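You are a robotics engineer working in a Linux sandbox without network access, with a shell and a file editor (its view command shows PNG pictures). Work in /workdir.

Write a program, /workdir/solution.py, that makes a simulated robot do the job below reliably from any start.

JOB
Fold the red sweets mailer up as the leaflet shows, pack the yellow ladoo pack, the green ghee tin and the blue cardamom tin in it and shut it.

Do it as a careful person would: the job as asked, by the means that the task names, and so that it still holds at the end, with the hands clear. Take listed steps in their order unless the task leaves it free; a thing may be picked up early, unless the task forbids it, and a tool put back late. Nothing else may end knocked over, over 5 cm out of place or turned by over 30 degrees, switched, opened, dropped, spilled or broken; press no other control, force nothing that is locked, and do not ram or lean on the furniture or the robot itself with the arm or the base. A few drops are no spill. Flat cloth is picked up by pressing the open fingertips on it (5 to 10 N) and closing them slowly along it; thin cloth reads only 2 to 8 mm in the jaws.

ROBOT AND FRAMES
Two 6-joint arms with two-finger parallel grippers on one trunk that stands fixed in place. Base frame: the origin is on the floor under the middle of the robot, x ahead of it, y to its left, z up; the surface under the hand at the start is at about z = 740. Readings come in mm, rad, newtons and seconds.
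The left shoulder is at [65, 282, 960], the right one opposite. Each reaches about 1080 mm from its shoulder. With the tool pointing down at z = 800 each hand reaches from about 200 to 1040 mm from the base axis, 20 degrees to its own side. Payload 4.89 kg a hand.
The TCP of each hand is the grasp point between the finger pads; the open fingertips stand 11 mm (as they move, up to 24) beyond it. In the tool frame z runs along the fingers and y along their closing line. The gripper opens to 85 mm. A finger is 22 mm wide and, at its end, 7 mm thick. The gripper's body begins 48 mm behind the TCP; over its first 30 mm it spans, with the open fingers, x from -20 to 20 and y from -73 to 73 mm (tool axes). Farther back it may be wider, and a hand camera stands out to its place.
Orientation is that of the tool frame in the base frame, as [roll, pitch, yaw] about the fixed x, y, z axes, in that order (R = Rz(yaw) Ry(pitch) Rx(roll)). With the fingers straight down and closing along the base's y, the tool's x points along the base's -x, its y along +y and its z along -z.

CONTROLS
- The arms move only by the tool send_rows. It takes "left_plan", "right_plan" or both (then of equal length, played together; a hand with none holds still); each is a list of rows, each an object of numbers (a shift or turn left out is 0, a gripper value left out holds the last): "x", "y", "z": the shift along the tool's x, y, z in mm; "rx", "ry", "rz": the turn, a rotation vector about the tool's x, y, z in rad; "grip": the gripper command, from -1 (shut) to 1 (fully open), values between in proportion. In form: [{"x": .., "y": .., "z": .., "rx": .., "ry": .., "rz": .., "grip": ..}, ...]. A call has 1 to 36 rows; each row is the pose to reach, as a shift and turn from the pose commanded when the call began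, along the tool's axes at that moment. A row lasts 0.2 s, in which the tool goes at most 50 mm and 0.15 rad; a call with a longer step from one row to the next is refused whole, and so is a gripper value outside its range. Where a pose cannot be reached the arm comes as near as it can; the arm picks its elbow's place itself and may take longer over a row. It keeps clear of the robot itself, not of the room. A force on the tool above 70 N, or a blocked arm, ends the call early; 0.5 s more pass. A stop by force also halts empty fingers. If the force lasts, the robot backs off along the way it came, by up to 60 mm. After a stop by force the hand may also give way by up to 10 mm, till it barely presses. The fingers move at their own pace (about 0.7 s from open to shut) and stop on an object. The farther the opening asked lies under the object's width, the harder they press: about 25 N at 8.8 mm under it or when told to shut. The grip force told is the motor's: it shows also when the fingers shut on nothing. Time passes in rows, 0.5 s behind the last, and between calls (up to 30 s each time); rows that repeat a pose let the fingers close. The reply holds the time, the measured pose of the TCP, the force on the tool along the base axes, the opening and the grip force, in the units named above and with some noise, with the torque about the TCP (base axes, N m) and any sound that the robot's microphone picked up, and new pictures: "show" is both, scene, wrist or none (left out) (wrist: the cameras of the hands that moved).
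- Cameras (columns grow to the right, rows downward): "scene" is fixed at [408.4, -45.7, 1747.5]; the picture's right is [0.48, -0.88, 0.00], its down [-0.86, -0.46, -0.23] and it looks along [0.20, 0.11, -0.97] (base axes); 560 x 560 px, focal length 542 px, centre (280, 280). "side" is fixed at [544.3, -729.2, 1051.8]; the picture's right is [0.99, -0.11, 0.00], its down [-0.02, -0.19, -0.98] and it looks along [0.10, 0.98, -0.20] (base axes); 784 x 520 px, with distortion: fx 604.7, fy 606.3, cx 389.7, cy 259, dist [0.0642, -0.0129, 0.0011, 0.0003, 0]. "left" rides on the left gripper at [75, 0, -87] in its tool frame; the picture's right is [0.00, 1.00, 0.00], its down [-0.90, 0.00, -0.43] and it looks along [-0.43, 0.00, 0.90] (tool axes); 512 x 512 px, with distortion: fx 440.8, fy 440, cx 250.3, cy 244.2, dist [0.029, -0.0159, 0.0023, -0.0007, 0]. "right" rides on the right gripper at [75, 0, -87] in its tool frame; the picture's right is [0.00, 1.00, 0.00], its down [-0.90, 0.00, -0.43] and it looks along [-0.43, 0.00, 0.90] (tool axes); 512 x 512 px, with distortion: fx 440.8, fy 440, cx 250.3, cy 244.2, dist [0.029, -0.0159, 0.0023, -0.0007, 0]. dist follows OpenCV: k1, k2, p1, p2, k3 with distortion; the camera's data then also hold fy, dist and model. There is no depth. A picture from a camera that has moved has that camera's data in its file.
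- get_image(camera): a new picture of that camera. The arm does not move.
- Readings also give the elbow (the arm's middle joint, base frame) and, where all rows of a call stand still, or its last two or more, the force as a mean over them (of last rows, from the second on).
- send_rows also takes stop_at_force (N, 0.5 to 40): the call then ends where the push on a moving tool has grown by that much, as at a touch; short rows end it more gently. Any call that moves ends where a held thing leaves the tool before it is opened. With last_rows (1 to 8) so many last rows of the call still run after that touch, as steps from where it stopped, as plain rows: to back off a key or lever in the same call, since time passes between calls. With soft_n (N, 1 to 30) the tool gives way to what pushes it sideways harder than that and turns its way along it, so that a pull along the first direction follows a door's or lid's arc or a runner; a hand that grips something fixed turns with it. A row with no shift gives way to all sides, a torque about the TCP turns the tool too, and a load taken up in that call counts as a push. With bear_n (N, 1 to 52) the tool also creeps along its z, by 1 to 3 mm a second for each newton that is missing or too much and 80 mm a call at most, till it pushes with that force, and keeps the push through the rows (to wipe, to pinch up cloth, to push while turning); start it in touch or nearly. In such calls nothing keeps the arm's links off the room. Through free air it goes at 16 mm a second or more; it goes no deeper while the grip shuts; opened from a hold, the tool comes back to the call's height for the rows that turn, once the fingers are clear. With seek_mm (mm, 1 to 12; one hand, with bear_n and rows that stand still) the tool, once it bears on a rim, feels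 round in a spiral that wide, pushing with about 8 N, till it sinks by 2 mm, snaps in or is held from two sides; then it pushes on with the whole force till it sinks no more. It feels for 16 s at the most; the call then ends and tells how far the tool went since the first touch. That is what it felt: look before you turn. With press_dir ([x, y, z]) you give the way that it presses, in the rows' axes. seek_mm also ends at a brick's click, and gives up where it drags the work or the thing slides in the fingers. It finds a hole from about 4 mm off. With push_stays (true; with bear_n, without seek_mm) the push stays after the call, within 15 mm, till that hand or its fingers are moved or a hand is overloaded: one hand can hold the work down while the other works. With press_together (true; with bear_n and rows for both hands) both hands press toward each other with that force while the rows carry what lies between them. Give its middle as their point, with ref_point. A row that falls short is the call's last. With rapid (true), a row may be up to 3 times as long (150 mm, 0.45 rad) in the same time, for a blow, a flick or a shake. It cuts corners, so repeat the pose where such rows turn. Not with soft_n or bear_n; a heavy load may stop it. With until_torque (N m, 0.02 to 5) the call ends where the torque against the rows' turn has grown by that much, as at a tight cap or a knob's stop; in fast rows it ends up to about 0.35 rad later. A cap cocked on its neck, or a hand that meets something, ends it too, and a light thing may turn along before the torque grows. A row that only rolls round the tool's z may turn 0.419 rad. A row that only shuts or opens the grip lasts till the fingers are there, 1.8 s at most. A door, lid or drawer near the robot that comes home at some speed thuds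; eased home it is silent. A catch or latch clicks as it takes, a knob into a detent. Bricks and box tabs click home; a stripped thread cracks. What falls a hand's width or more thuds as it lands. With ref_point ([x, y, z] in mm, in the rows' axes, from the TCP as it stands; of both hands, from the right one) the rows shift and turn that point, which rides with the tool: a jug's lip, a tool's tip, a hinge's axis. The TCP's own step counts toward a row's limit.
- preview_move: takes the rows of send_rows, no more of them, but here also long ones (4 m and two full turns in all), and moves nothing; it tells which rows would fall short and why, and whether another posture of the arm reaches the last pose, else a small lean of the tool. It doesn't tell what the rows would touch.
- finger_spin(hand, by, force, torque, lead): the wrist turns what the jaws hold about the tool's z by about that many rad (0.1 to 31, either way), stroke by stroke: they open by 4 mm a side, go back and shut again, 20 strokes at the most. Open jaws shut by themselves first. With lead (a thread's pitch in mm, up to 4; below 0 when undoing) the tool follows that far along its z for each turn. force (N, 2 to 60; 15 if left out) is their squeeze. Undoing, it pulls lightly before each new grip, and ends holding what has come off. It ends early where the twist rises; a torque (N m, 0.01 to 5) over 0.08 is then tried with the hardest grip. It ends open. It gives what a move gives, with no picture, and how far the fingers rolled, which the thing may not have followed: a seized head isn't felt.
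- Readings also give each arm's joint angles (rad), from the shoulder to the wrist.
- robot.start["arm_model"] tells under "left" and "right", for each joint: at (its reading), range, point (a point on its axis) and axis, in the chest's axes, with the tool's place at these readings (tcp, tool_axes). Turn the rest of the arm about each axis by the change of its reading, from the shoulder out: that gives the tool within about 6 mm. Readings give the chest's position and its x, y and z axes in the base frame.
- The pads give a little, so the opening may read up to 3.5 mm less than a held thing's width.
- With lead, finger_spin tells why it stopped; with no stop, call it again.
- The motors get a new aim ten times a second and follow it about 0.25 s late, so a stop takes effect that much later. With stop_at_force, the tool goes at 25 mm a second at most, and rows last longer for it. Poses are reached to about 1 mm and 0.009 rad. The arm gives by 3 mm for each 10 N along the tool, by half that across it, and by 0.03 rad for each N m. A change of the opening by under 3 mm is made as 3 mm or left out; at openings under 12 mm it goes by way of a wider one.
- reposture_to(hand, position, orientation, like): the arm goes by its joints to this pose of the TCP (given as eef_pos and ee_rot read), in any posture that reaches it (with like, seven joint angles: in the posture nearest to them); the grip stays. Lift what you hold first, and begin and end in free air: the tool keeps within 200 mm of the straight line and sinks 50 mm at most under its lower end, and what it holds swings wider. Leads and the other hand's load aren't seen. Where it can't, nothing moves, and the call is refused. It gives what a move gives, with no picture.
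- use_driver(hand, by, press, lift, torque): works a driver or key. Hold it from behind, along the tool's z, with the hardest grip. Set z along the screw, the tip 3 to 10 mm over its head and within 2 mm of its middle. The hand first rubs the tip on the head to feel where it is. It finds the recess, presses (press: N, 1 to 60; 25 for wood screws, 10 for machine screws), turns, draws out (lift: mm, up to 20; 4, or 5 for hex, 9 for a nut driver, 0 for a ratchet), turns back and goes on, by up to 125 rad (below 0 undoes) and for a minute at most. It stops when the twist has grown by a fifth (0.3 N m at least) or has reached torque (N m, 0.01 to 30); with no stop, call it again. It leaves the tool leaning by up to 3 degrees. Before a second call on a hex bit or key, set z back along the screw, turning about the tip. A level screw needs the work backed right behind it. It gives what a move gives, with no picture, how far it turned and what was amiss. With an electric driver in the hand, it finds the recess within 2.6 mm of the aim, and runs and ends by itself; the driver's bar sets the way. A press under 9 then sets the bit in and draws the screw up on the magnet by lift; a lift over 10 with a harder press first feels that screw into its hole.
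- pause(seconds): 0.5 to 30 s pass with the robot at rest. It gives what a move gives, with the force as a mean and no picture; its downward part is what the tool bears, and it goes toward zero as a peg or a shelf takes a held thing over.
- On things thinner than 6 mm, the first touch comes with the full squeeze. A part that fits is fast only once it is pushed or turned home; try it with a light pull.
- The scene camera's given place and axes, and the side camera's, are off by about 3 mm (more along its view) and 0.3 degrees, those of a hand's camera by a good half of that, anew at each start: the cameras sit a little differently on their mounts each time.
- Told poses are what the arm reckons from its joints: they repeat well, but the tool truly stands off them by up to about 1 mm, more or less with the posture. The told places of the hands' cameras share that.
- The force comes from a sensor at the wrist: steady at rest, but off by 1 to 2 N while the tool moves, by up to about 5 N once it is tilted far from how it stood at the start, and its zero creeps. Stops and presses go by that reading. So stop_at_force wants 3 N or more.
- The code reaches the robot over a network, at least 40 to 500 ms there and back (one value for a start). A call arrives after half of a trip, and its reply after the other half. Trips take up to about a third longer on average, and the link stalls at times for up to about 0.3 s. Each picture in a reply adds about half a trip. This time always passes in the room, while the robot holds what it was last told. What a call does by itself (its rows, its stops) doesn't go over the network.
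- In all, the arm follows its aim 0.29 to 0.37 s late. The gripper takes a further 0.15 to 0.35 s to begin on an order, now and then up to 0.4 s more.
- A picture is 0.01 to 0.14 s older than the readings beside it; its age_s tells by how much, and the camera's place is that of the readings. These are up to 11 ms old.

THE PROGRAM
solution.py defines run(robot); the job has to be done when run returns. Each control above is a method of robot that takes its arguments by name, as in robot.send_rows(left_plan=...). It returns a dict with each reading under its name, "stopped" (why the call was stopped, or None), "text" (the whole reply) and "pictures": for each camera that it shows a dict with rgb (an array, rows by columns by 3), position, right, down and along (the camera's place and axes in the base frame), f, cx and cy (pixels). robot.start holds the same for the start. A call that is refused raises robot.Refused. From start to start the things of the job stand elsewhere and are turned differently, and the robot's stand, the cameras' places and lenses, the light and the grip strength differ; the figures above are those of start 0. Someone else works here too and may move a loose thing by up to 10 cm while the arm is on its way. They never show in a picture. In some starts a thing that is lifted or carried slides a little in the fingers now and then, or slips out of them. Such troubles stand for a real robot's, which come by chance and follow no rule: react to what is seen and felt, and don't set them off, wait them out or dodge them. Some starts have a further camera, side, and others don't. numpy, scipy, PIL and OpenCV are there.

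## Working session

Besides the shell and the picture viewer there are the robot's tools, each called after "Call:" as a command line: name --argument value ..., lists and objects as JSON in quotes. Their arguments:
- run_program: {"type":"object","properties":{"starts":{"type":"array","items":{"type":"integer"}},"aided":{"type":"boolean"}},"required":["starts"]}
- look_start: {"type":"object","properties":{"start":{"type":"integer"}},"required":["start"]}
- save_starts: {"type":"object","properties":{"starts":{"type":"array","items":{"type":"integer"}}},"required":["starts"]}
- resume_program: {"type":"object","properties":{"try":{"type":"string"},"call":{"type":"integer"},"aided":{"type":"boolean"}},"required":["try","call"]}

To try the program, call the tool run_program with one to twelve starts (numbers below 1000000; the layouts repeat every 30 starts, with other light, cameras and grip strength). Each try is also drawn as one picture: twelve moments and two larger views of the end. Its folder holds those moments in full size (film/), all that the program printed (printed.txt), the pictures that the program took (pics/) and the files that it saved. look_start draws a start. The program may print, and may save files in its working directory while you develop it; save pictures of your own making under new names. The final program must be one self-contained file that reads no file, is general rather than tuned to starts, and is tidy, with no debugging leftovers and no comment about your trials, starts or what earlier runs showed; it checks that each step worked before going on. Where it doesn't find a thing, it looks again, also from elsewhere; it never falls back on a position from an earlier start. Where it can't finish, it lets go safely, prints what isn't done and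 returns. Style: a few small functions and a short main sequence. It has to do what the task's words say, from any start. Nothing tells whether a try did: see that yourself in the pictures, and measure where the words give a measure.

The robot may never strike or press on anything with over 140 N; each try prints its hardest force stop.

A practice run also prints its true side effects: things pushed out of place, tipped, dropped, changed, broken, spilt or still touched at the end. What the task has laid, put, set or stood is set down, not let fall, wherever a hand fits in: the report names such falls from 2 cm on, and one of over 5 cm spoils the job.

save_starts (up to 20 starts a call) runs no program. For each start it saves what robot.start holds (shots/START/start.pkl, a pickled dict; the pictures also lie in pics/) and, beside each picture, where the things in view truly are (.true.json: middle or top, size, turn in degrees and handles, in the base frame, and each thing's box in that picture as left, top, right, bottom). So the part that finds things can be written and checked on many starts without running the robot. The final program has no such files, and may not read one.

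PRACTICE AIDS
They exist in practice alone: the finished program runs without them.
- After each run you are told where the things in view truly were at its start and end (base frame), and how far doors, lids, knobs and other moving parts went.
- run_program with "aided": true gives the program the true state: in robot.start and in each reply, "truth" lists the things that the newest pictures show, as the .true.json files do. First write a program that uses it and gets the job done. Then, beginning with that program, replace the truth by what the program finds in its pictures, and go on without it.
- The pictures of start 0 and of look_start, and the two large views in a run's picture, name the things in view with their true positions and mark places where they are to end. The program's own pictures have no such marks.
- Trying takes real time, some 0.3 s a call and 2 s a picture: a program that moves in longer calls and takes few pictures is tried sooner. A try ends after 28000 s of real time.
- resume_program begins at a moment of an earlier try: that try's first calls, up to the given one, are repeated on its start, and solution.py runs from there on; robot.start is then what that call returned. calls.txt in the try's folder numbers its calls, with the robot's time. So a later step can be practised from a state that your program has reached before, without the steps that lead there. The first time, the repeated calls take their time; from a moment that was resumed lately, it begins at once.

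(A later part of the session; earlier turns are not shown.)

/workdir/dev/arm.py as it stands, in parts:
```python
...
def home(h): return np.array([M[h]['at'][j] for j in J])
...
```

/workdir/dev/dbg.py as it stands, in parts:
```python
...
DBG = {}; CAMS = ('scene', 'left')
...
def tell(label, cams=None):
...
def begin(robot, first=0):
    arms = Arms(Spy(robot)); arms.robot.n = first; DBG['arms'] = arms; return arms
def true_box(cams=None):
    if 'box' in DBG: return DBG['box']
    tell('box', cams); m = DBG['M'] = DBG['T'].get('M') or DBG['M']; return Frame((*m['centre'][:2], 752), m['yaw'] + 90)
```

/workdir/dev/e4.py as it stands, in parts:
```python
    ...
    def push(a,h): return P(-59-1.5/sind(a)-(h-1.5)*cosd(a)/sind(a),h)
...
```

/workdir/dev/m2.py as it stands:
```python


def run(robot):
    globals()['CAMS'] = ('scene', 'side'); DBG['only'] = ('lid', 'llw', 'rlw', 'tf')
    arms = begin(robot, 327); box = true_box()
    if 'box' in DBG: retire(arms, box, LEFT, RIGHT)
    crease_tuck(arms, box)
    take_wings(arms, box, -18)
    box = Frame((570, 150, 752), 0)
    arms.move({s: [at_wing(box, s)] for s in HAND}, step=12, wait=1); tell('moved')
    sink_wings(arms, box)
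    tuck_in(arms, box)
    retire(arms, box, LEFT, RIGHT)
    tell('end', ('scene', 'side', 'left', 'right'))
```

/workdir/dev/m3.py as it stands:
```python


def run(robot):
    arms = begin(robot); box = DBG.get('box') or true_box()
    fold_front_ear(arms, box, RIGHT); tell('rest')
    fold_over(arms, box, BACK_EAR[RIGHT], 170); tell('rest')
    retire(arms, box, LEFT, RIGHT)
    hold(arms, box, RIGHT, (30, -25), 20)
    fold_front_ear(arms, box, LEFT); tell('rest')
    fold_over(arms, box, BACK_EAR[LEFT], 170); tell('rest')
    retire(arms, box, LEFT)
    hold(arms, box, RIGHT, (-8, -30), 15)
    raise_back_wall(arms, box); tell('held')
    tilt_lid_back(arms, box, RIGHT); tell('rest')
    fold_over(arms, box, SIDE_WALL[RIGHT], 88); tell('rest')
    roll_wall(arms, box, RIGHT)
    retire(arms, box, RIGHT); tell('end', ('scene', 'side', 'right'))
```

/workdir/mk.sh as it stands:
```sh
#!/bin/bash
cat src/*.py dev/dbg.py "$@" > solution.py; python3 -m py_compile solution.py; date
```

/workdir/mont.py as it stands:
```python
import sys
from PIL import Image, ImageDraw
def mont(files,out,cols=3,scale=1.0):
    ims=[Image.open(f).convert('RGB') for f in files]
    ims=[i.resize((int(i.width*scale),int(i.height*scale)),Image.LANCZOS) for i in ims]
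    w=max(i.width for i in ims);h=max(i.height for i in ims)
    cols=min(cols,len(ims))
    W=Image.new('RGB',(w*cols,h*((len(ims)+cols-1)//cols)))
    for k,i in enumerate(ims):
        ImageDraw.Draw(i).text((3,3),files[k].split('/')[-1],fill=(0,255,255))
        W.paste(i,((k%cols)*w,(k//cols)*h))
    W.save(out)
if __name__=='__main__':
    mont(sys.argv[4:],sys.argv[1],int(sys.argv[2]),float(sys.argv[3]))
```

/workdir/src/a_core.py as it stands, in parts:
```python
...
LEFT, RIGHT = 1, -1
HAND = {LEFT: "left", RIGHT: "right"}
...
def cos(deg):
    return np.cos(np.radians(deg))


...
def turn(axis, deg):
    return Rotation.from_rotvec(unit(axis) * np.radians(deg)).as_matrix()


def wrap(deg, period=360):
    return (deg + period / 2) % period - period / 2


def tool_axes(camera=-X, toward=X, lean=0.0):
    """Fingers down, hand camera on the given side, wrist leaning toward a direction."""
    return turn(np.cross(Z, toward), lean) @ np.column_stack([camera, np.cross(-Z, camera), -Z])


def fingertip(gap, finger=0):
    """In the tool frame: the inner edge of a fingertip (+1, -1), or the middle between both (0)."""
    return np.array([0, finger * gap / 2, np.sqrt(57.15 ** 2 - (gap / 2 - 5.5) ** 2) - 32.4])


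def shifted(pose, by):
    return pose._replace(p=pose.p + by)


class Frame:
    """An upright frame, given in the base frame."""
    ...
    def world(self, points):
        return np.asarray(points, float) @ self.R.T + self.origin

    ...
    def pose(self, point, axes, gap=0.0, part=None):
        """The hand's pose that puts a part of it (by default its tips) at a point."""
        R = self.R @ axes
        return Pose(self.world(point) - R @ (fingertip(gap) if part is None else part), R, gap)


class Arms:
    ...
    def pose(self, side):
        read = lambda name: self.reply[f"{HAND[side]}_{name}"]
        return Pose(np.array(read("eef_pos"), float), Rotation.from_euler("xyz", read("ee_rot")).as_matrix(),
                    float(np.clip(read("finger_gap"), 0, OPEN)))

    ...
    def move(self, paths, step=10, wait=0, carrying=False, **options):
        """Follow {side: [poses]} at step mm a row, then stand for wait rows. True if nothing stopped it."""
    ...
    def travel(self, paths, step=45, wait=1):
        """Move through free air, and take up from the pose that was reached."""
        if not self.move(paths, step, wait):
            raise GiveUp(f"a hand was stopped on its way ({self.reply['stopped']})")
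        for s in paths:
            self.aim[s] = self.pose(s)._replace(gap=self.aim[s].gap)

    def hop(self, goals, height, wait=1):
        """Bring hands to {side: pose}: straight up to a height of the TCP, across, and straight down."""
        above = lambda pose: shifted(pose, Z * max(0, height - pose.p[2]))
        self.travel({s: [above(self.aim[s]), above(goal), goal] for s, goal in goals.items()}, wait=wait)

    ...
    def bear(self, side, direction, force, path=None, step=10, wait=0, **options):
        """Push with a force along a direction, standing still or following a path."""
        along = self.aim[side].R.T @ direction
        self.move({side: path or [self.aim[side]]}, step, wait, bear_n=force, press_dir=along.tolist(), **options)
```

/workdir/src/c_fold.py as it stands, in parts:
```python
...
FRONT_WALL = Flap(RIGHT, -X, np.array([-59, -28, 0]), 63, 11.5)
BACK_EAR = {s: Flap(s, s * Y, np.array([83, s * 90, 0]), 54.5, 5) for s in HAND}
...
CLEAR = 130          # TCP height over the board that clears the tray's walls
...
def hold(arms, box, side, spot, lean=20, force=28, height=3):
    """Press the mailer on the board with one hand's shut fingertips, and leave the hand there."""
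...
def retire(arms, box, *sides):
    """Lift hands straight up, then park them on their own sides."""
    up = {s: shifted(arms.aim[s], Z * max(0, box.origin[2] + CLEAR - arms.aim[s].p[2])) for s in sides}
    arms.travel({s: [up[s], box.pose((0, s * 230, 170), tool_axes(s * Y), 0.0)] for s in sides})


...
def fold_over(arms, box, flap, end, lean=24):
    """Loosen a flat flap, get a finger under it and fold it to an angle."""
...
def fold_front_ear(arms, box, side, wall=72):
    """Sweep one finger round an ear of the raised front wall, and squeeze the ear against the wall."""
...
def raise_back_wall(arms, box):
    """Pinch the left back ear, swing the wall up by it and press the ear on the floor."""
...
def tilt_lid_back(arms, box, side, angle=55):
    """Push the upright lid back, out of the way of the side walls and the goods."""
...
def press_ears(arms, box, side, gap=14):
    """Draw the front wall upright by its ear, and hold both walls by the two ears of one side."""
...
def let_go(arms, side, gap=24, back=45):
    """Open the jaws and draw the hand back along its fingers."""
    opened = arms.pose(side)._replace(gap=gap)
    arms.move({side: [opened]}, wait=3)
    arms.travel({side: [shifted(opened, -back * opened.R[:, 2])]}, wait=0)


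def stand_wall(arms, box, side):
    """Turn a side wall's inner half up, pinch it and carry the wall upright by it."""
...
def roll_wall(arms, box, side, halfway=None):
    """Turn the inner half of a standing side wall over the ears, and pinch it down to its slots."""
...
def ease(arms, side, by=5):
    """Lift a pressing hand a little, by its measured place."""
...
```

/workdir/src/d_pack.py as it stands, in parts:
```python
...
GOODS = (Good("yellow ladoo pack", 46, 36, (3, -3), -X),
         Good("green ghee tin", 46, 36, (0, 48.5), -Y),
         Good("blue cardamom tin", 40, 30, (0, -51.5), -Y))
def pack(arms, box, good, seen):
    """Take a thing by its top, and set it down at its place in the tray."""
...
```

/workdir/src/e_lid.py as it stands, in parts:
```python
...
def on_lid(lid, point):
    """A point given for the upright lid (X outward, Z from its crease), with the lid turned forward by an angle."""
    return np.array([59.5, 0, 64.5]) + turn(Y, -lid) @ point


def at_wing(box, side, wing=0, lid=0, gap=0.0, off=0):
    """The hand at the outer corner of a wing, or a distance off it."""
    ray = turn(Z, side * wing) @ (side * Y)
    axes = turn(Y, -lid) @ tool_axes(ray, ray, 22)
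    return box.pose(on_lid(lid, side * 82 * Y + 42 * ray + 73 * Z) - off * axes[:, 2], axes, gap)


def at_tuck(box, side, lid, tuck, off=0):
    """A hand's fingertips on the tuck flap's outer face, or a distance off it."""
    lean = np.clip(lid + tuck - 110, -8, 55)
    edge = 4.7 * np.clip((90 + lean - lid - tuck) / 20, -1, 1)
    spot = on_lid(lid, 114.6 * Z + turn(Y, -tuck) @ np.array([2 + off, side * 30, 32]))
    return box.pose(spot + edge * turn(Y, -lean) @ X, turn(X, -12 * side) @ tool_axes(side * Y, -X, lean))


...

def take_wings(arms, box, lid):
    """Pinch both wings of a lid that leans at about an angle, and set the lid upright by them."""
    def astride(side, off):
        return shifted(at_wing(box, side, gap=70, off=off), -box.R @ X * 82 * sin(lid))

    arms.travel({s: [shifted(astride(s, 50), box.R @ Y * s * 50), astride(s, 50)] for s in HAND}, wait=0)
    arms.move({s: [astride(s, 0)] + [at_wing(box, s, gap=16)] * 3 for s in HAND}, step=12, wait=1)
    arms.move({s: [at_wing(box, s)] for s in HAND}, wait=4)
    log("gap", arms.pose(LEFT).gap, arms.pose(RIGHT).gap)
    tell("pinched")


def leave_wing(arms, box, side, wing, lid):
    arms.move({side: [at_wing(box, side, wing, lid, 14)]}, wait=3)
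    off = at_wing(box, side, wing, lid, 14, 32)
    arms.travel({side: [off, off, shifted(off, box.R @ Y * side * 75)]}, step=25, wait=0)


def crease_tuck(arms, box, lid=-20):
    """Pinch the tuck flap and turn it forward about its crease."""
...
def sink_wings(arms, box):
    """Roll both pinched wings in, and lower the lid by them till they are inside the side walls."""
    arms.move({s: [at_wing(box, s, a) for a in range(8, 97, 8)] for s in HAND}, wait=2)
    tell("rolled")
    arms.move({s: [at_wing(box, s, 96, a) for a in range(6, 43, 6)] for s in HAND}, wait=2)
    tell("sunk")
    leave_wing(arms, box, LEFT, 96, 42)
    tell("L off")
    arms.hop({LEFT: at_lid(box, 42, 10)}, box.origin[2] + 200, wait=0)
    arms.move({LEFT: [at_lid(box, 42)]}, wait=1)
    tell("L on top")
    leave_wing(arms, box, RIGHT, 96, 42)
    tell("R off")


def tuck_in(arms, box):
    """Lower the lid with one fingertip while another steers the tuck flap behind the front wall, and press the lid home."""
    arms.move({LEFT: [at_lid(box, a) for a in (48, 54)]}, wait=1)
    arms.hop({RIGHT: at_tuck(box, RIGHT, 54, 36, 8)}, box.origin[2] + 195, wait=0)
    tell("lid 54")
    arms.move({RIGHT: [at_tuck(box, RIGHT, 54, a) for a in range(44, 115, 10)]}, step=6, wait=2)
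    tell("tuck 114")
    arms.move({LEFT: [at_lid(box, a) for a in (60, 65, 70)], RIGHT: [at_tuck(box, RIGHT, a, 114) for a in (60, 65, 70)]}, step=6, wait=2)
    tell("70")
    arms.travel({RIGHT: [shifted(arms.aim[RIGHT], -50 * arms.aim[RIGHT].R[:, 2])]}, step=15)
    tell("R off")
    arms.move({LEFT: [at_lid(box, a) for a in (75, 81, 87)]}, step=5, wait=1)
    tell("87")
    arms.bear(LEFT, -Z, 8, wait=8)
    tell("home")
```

```bash
cd /workdir
python3 - <<'E'
s=open('src/e_lid.py').read()
a=s.index('def at_tuck('); b=s.index('def take_wings')
s=s[:a]+s[b:]
a=s.index('    leave_wing(arms, box, LEFT, 96, 42)')
s=s[:a]+'''

def tuck_in(arms, box):
    """Take the lid over from the wings, steer the tuck flap behind the front wall and press the lid home."""
    def astride(lid, tuck, gap=None):
        top = on_lid(lid, np.array([1.5, -20, 86]))
        chord = top - on_lid(lid, 114.6 * Z + turn(Y, -tuck) @ np.array([1.5, -20, 30]))
        lean, gap = (0, gap) if gap else (np.degrees(np.arctan2(chord[2], chord[0])), np.linalg.norm(chord))
        axes = tool_axes(-Y, -X, lean)
        return box.pose(top, axes, gap, fingertip(gap, np.sign(axes[0, 1])))

    def backstop(x, y, z):
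        return box.pose((x, y, z), tool_axes(Y, X + Y, 30))

    leave_wing(arms, box, RIGHT, 96, 42)
    tell("R off")
    arms.hop({RIGHT: shifted(astride(42, 50), 15 * Z)}, box.origin[2] + 200, wait=0)
    arms.move({RIGHT: [astride(42, 50)]}, wait=1)
    tell("R on top")
    leave_wing(arms, box, LEFT, 96, 42)
    tell("L off")
    arms.move({RIGHT: [astride(48, 54), astride(54, 60)]})
    arms.travel({LEFT: [backstop(90, 190, 110), backstop(85, 20, 45)]}, step=30, wait=0)
    arms.move({LEFT: [backstop(70, 10, 45)]}, wait=1)
    tell("backstop")
    arms.move({RIGHT: [astride(54, a) for a in range(66, 115, 6)]}, wait=2)
    tell("114")
    arms.move({RIGHT: [astride(a, 114) for a in (58, 62, 66, 70)]}, wait=2)
    tell("70")
    arms.move({RIGHT: [astride(70, 90), astride(72, 60), astride(74, 0, 62)]}, wait=1)
    tell("open")
    arms.move({RIGHT: [astride(a, 0, 62) for a in (78, 82, 86)]}, step=5, wait=1)
    tell("86")
    arms.bear(RIGHT, -Z, 12, wait=8)
    tell("home")
'''
open('src/e_lid.py','w').write(s)
open('dev/m3.py','w').write('''

def run(robot):
    globals()['CAMS'] = ('scene', 'side'); DBG['only'] = ('lid', 'llw', 'rlw', 'tf', 'fw')
    arms = begin(robot, 355); box = Frame((570, 150, 752), 0)
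    arms.aim = {s: arms.aim[s]._replace(gap=0) for s in HAND}
    tuck_in(arms, box)
    retire(arms, box, LEFT, RIGHT)
    tell('end', ('scene', 'side', 'left', 'right'))
    arms.robot.pause(seconds=10); tell('later')
''')
E
./mk.sh dev/m2.py && python3 -m dev.dry 609 217 && ./mk.sh dev/m3.py
```

```text
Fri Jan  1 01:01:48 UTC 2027
box 609.0 217.0 time 72
   sink_wings:554 {'arms': (18, 'link/link')}
   tuck_in>leave_wing:555 {'arms': (18, 'link/link')}
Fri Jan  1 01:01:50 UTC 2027
```

Call:
resume_program --try "040_start0" --call 355 --aided true

```text
start 0: the program ran to its end; ended at 533 s after 40 calls; force stops 0; side effects: none; picture: runs/041_start0/film.png
truly, at the start (base frame, mm): red sweets mailer middle [600.0, 219.0, 753.0], turned -89.0 degrees; yellow ladoo pack middle [768.0, -110.0, 770.0], turned 34.0 degrees; red sweets mailer inside top [604.0, 219.0, 755.0], turned -89.0 degrees; green ghee tin middle [697.0, 12.0, 770.0], turned 160.0 degrees; blue cardamom tin middle [580.0, -134.0, 767.0], turned -45.0 degrees; red sweets mailer left front ear middle [508.0, 333.0, 753.0], turned to -0.0 degrees (shut 90.0, open 0.0); red sweets mailer front wall middle [509.0, 217.0, 753.0], turned to 0.0 degrees (shut 90.0, open 0.0); red sweets mailer left outer wall middle [597.0, 344.0, 753.0], turned to 0.0 degrees (shut 90.0, open 0.0); red sweets mailer left wall top middle [597.0, 378.0, 753.0], turned to -0.0 degrees (shut 90.0, open 0.0); red sweets mailer left inner wall middle [596.0, 413.0, 753.0], turned to -0.0 degrees (shut 90.0, open 0.0); red sweets mailer left back ear middle [687.0, 336.0, 753.0], turned to 0.0 degrees (shut 90.0, open 0.0); red sweets mailer back wall middle [690.0, 220.0, 753.0], turned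 to -0.0 degrees (shut 90.0, open 0.0); red sweets mailer right front ear middle [512.0, 101.0, 753.0], turned to -0.0 degrees (shut 90.0, open 0.0); red sweets mailer right outer wall middle [602.0, 94.0, 753.0], turned to 0.0 degrees (shut 90.0, open 0.0); pale packing board middle [684.0, 145.0, 746.0], turned -89.0 degrees; red sweets mailer right inner wall middle [603.0, 24.0, 753.0], turned to -0.0 degrees (shut 90.0, open 0.0)
truly, at the end (base frame, mm): red sweets mailer right wall top middle [572.0, 59.0, 816.0], turned to 93.0 degrees (shut 90.0, open 0.0); red sweets mailer left wall top middle [571.0, 240.0, 816.0], turned to 92.5 degrees (shut 90.0, open 0.0); red sweets mailer right outer wall middle [572.0, 56.0, 785.0], turned to 89.6 degrees (shut 90.0, open 0.0); red sweets mailer right lid wing middle [572.0, 67.0, 791.0], turned to 89.0 degrees (shut 90.0, open 0.0); red sweets mailer left outer wall middle [571.0, 243.0, 785.0], turned to 89.6 degrees (shut 90.0, open 0.0); red sweets mailer left inner wall middle [571.0, 236.0, 785.0], turned to 86.8 degrees (shut 90.0, open 0.0); red sweets mailer lid middle [572.0, 149.0, 814.0], turned to 91.2 degrees (shut 90.0, open 0.0); red sweets mailer front wall middle [512.0, 149.0, 785.0], turned to 89.2 degrees (shut 90.0, open 0.0); red sweets mailer back wall middle [630.0, 150.0, 785.0], turned to 91.1 degrees (shut 90.0, open 0.0); pale packing board middle [685.0, 145.0, 746.0], turned -89.0 degrees
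truly, parts that move: red sweets mailer left front ear turns from 90 (shut) to 0 (open) degrees: -0 at the start, -0 to 89.5 on the way, 89.5 at the end; red sweets mailer front wall turns from 90 (shut) to 0 (open) degrees: 0 at the start, 0 to 89.5 on the way, 89.2 at the end; red sweets mailer left outer wall turns from 90 (shut) to 0 (open) degrees: 0 at the start, 0 to 89.6 on the way, 89.6 at the end; red sweets mailer left wall top turns from 90 (shut) to 0 (open) degrees: -0 at the start, -0 to 92.6 on the way, 92.5 at the end; red sweets mailer left inner wall turns from 90 (shut) to 0 (open) degrees: -0 at the start, -0 to 86.8 on the way, 86.8 at the end; red sweets mailer left back ear turns from 90 (shut) to 0 (open) degrees: 0 at the start, 0 to 89.5 on the way, 89.5 at the end; red sweets mailer back wall turns from 90 (shut) to 0 (open) degrees: -0 at the start, -0 to 91.2 on the way, 91.1 at the end; red sweets mailer right front ear turns from 90 (shut) to 0 (open) degrees: -0 at the start, -0 to -0 on the way, -0 at the end
[359] R off: M[572,151,755] y-92.0 t1 fw=90 llw=97 lid=39 rlw=87 tf=49 | L[-1,2,0] R[-1,0,0]
[363] R on top: M[572,151,754] y-91.0 t1 fw=90 llw=97 lid=39 rlw=87 tf=51 | L[-1,1,0] R[0,0,3]
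[367] L off: M[570,150,753] y-91.0 t0 fw=90 llw=87 lid=39 rlw=87 tf=53 | L[-1,0,0] R[-1,-1,1]
[372] backstop: M[] yNone tNone fw=90 llw=88 lid=51 rlw=88 tf=63 | L[0,0,2] R[0,0,1]
   msg[373]: stopped in row 11 (right hand): the held thing left the tool; the commanded pose is now the measured one
[375] 114: M[573,150,753] y-90.0 t0 fw=90 llw=88 lid=54 rlw=88 tf=100 | L[2,0,2] R[-4,-1,4]
[378] 70: M[574,150,753] y-90.0 t0 fw=90 llw=88 lid=69 rlw=88 tf=104 | L[3,0,2] R[-4,0,3]
[381] open: M[] yNone tNone fw=89 lid=72 rlw=89 tf=103 | L[0,0,2] R[0,0,1]
[384] 86: M[] yNone tNone fw=89 lid=84 rlw=89 tf=95 | L[0,0,2] R[-2,-1,2]
[387] home: M[] yNone tNone fw=89 lid=91 rlw=89 tf=88 | L[0,0,2] R[0,0,5]
[392] end: M[] yNone tNone fw=89 lid=91 rlw=89 | L[0,-1,0] R[-1,2,-2]
[395] later: M[] yNone tNone fw=89 lid=91 rlw=89 | L[0,-1,0] R[-1,2,-2]
```

```bash
cd /workdir
cp -r src dev/src_v1; ls runs/041_start0/pics/*.png | tail -8; python3 mont.py v/a.png 3 0.7 $(ls runs/041_start0/pics/*side.png | sed -n '3,10p') $(ls runs/041_start0/pics/*scene.png | tail -1)
```

```text
runs/041_start0/pics/447_scene.png
runs/041_start0/pics/448_side.png
runs/041_start0/pics/450_scene.png
runs/041_start0/pics/451_side.png
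runs/041_start0/pics/452_left.png
runs/041_start0/pics/453_right.png
runs/041_start0/pics/455_scene.png
runs/041_start0/pics/456_side.png
```

View /workdir/v/a.png

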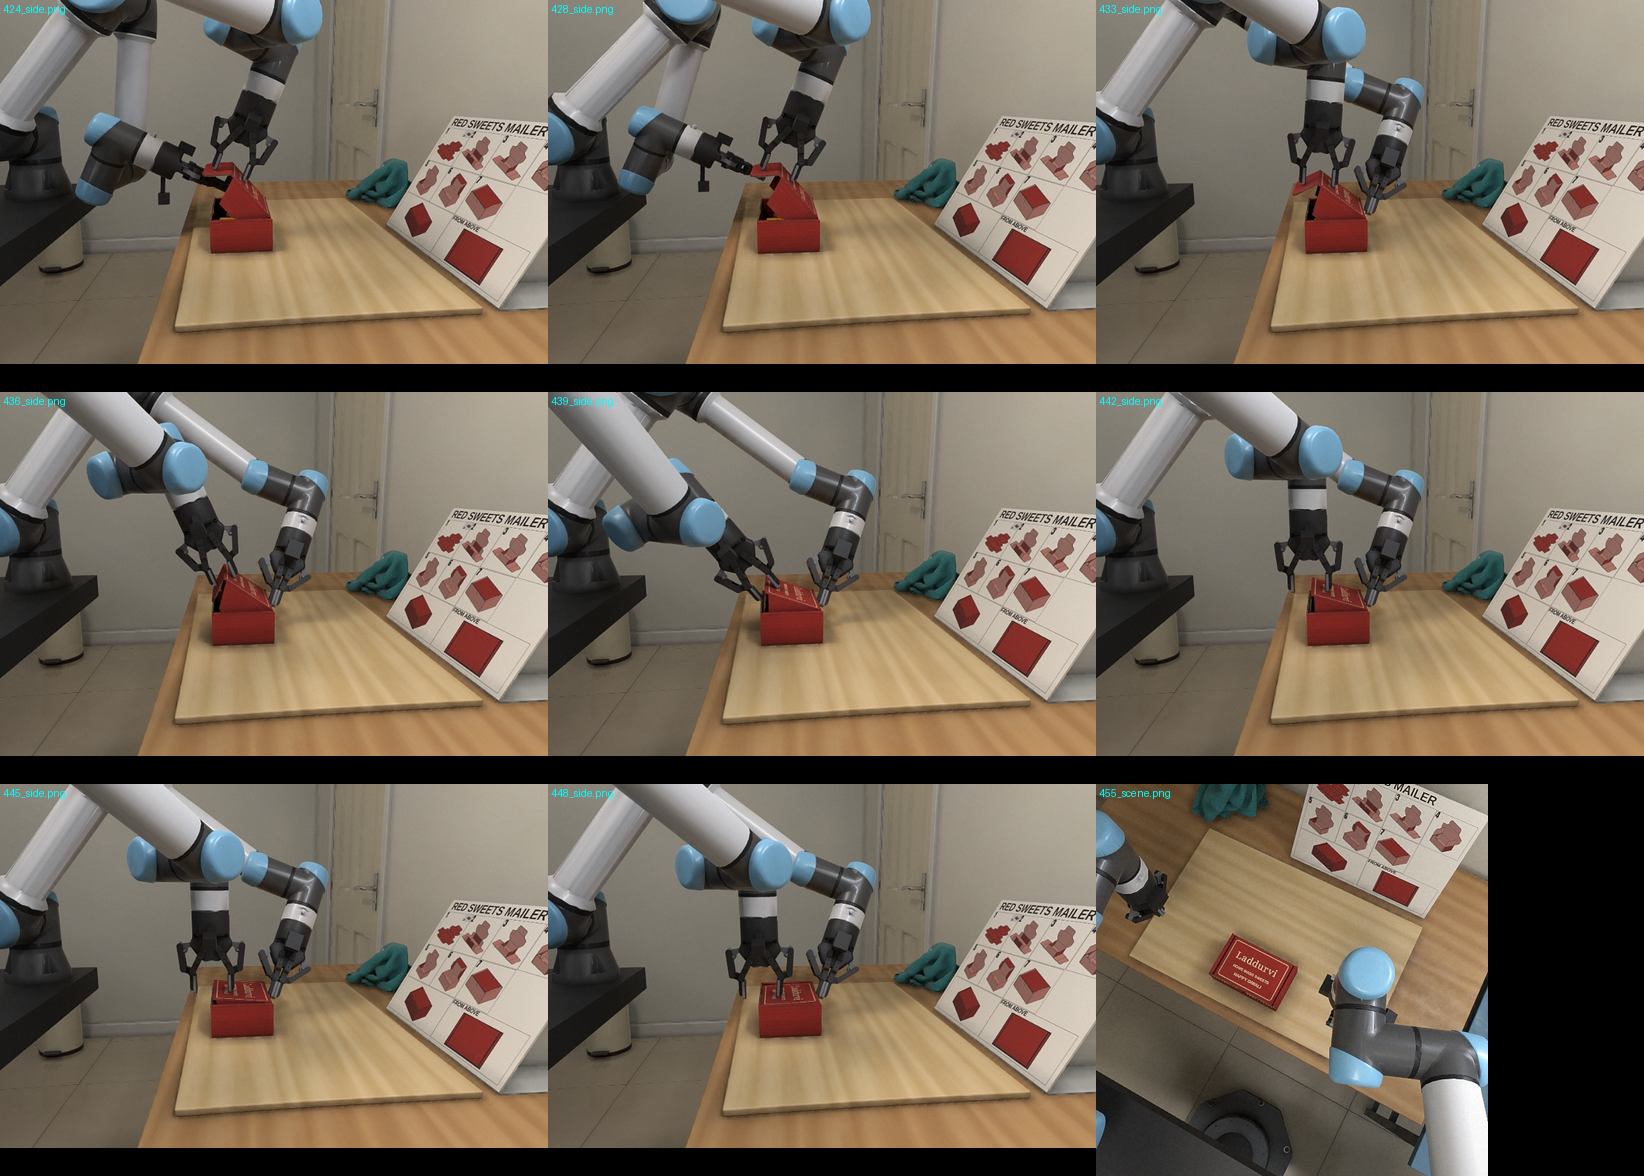

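```bash
cd /workdir
cat > src/b2_place.py <<'E'


# ---------------------------------------------------------------- laying the blank square

def between(start, end, part):
    """The blank's frame part of the way from one place to another, turning about its middle."""
    yaw = start.yaw + part * wrap(end.yaw - start.yaw)
    middle = (1 - part) * start.world(60 * X) + part * end.world(60 * X)
    return Frame(middle - turn(Z, yaw) @ (60 * X), yaw)


def slide_blank(arms, start, end):
    """Catch the flat blank between two fingertips in opposite corners of its outline, and slide it along."""
    way = [between(start, end, part) for part in np.linspace(0, 1, 13)]
    corner = max((np.array([x, y, 0]) for x in (1, -1) for y in (1, -1)),
                 key=lambda c: min((b.R @ (c * (60, 145, 0)))[1] for b in (start, end)))
    axes = tool_axes(-X if cos(way[6].yaw) > 0 else X)

    def at(box, side, play=1.5, z=0.7):
        return box.pose(side * corner * (71 + play, 149.2 + play, 0) + z * Z, axes)

    arms.hop({s: at(start, s, 9, 12) for s in HAND}, start.origin[2] + CLEAR, wait=2)
    tell("over")
    arms.move({s: [at(start, s, 9)] * 2 + [at(start, s)] for s in HAND}, step=5, wait=1)
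    tell("caught")
    arms.move({s: [at(box, s) for box in way] for s in HAND}, wait=2)
    tell("slid")
    arms.travel({s: [at(end, s, 5), at(end, s, 5, 40)] for s in HAND}, step=15, wait=0)
E
python3 - <<'E'
s=open('src/e_lid.py').read()
s=s.replace("range(66, 115, 6)","range(66, 127, 6)").replace("astride(a, 114) for a in (58, 62, 66, 70)","astride(a, 126) for a in (58, 62, 66, 70)")
open('src/e_lid.py','w').write(s)
E
cat > dev/m1.py <<'E'


def true_good(good):
    tell('good', ('scene', 'side')); t = DBG['T'].get(good.name)
    return Frame((*t['centre'][:2], 752), wrap(t['yaw'], 180) if 'ladoo' in good.name else 0)


def run(robot):
    globals()['CAMS'] = ('scene',)
    arms = begin(robot); box = true_box(('scene', 'side'))
    retire(arms, box, LEFT, RIGHT)
    hold(arms, box, LEFT, (35, 14), 28); tell('held')
    fold_over(arms, box, FRONT_WALL, 142); box = true_box()
    fold_front_ear(arms, box, RIGHT); tell('rest')
    fold_over(arms, box, BACK_EAR[RIGHT], 170); tell('rest')
    retire(arms, box, LEFT, RIGHT); box = true_box()
    hold(arms, box, RIGHT, (30, -25), 20)
    fold_front_ear(arms, box, LEFT); tell('rest')
    fold_over(arms, box, BACK_EAR[LEFT], 170); tell('rest')
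    retire(arms, box, LEFT); box = true_box()
    hold(arms, box, RIGHT, (-8, -30), 15)
    raise_back_wall(arms, box); tell('held')
    tilt_lid_back(arms, box, RIGHT); box = true_box()
    press_ears(arms, box, RIGHT)
    let_go(arms, LEFT); retire(arms, box, LEFT); box = true_box()
    stand_wall(arms, box, LEFT); box = true_box()
    roll_wall(arms, box, LEFT, lambda: ease(arms, RIGHT))
    retire(arms, box, LEFT, RIGHT); box = true_box()
    hold(arms, box, LEFT, (0, 22), 15)
    stand_wall(arms, box, RIGHT); box = true_box()
    roll_wall(arms, box, RIGHT)
    retire(arms, box, LEFT, RIGHT); box = true_box()
    for good in GOODS:
        pack(arms, box, good, Frame(box.world((80, -350, 0)), 0) if 'box' in DBG else true_good(good))
    retire(arms, box, RIGHT); box = true_box()
    crease_tuck(arms, box)
    take_wings(arms, box, -18)
    box = Frame((570, 120, 752), 0)
    arms.move({s: [at_wing(box, s)] for s in HAND}, step=12, wait=1); tell('moved')
    sink_wings(arms, box)
    tuck_in(arms, box)
    retire(arms, box, LEFT, RIGHT)
    tell('end', ('scene', 'side', 'left', 'right'))
E
./mk.sh dev/m1.py && (python3 -m dev.dry 444 85 444 245 501 283 > v/d1.txt & python3 -m dev.dry 604 162 604 230 552 128 > v/d2.txt; wait; cat v/d1.txt v/d2.txt)
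```

```text
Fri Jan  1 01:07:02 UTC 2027
box 444.0 85.0 time 428
   fold_over:586 {'arms': (18, 'link/link')}
   fold_front_ear:589 {'selfl': (9, 'upper/w2')}
   fold_over:590 {'arms': (18, 'link/link')}
   stand_wall:601 {'arms': (18, 'box/link')}
   roll_wall:602 {'arms': (0, 'box/link')}
   retire:603 {'arms': (14, 'box/link')}
   crease_tuck:607 {'platel': (7, 'w2')}
   sink_wings:611 {'arms': (18, 'link/link')}
   tuck_in>leave_wing:612 {'arms': (18, 'link/link')}
box 444.0 245.0 time 429
   fold_over:586 {'arms': (18, 'link/link')}
   fold_front_ear:589 {'reachl': (-134, ''), 'selfl': (-4, 'upper/w2')}
   fold_over>loosen:590 {'selfl': (7, 'upper/w2')}
   fold_over:590 {'arms': (18, 'link/link')}
   stand_wall:601 {'arms': (18, 'box/link')}
   roll_wall:602 {'arms': (0, 'box/link')}
   retire:603 {'arms': (14, 'box/link')}
   crease_tuck:607 {'reachl': (-100, ''), 'selfl': (23, 'upper/w3')}
   sink_wings:611 {'arms': (18, 'link/link')}
   tuck_in>leave_wing:612 {'arms': (18, 'link/link')}
box 501.0 283.0 time 429
   fold_over:584 {'poler': (9, 'elbow')}
   fold_over:586 {'arms': (18, 'link/link')}
   fold_front_ear:589 {'reachl': (-39, ''), 'selfl': (-4, 'upper/w2')}
   fold_over:590 {'arms': (18, 'link/link')}
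   stand_wall:601 {'arms': (18, 'box/link')}
   roll_wall:602 {'arms': (0, 'box/link')}
   retire:603 {'arms': (14, 'box/link')}
   crease_tuck:607 {'reachl': (-44, '')}
   sink_wings:611 {'arms': (18, 'link/link')}
   tuck_in>leave_wing:612 {'arms': (18, 'link/link')}
box 604.0 162.0 time 427
   fold_over:586 {'arms': (18, 'link/link')}
   fold_over:590 {'arms': (18, 'link/link')}
   raise_back_wall:593 {'reachl': (-620, '')}
   stand_wall:601 {'arms': (18, 'box/link')}
   roll_wall:602 {'arms': (0, 'box/link')}
   retire:603 {'arms': (14, 'box/link')}
   sink_wings:611 {'arms': (18, 'link/link')}
   tuck_in>leave_wing:612 {'arms': (18, 'link/link')}
box 604.0 230.0 time 428
   fold_over:586 {'arms': (18, 'link/link')}
   fold_over:590 {'arms': (18, 'link/link')}
   raise_back_wall:593 {'reachl': (-29, '')}
   stand_wall:601 {'arms': (18, 'box/link')}
   roll_wall:602 {'arms': (0, 'box/link')}
   retire:603 {'arms': (14, 'box/link')}
   sink_wings:611 {'arms': (18, 'link/link')}
   tuck_in>leave_wing:612 {'arms': (18, 'link/link')}
box 552.0 128.0 time 426
   fold_over:586 {'arms': (18, 'link/link')}
   fold_over:590 {'arms': (18, 'link/link')}
   stand_wall:601 {'arms': (18, 'box/link')}
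   roll_wall:602 {'arms': (0, 'box/link')}
   retire:603 {'arms': (14, 'box/link')}
   sink_wings:611 {'arms': (18, 'link/link')}
   tuck_in>leave_wing:612 {'arms': (18, 'link/link')}
```

```bash
cd /workdir && python3 - <<'E'
import numpy as np
from dev.arm import *
for h in M:
    print(h,[np.round(np.degrees(M[h]['range'][j])).tolist() for j in J], np.round(np.degrees(home(h))))
    p,R,c,a=fk(h,home(h)); print(np.round(c)); print(np.round(a,2)); print(np.round(p))
E
python3 -c "import numba" ; which gcc cc g++
```

```text
left [[-170.0, 170.0], [-95.0, 112.0], [2.0, 164.0], [-66.0, 273.0], [-170.0, 170.0], [-175.0, 175.0]] [ -2.  -4. 106. 102.  90.  -2.]
[[  60.  420.  960.]
 [  64.  282.  960.]
 [  29.  412. 1384.]
 [ 412.  424. 1301.]
 [ 416.  297. 1301.]
 [ 516.  300. 1201.]]
[[ 0.    0.   -1.  ]
 [-0.03  1.    0.  ]
 [-0.03  1.    0.  ]
 [ 0.03 -1.    0.  ]
 [ 1.    0.03  0.  ]
 [-0.   -0.    1.  ]]
[ 516.  301. 1059.]
right [[-170.0, 170.0], [-95.0, 112.0], [2.0, 164.0], [-66.0, 273.0], [-170.0, 170.0], [-175.0, 175.0]] [ 10.   1. 101. 102.  90.  10.]
[[  60. -420.  960.]
 [  36. -284.  960.]
 [  69. -411. 1385.]
 [ 446. -345. 1301.]
 [ 424. -220. 1301.]
 [ 523. -202. 1201.]]
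[[ 0.    0.    1.  ]
 [-0.17  0.98  0.  ]
 [-0.17  0.98  0.  ]
 [ 0.17 -0.98  0.  ]
 [-0.98 -0.17 -0.  ]
 [ 0.    0.   -1.  ]]
[ 523. -202. 1059.]Traceback (most recent call last):
  File "<string>", line 1, in <module>
    import numba
ModuleNotFoundError: No module named 'numba'
which: no gcc in (/usr/local/sbin:/usr/local/bin:/usr/sbin:/usr/bin:/sbin:/bin)
which: no cc in (/usr/local/sbin:/usr/local/bin:/usr/sbin:/usr/bin:/sbin:/bin)
which: no g++ in (/usr/local/sbin:/usr/local/bin:/usr/sbin:/usr/bin:/sbin:/bin)
```

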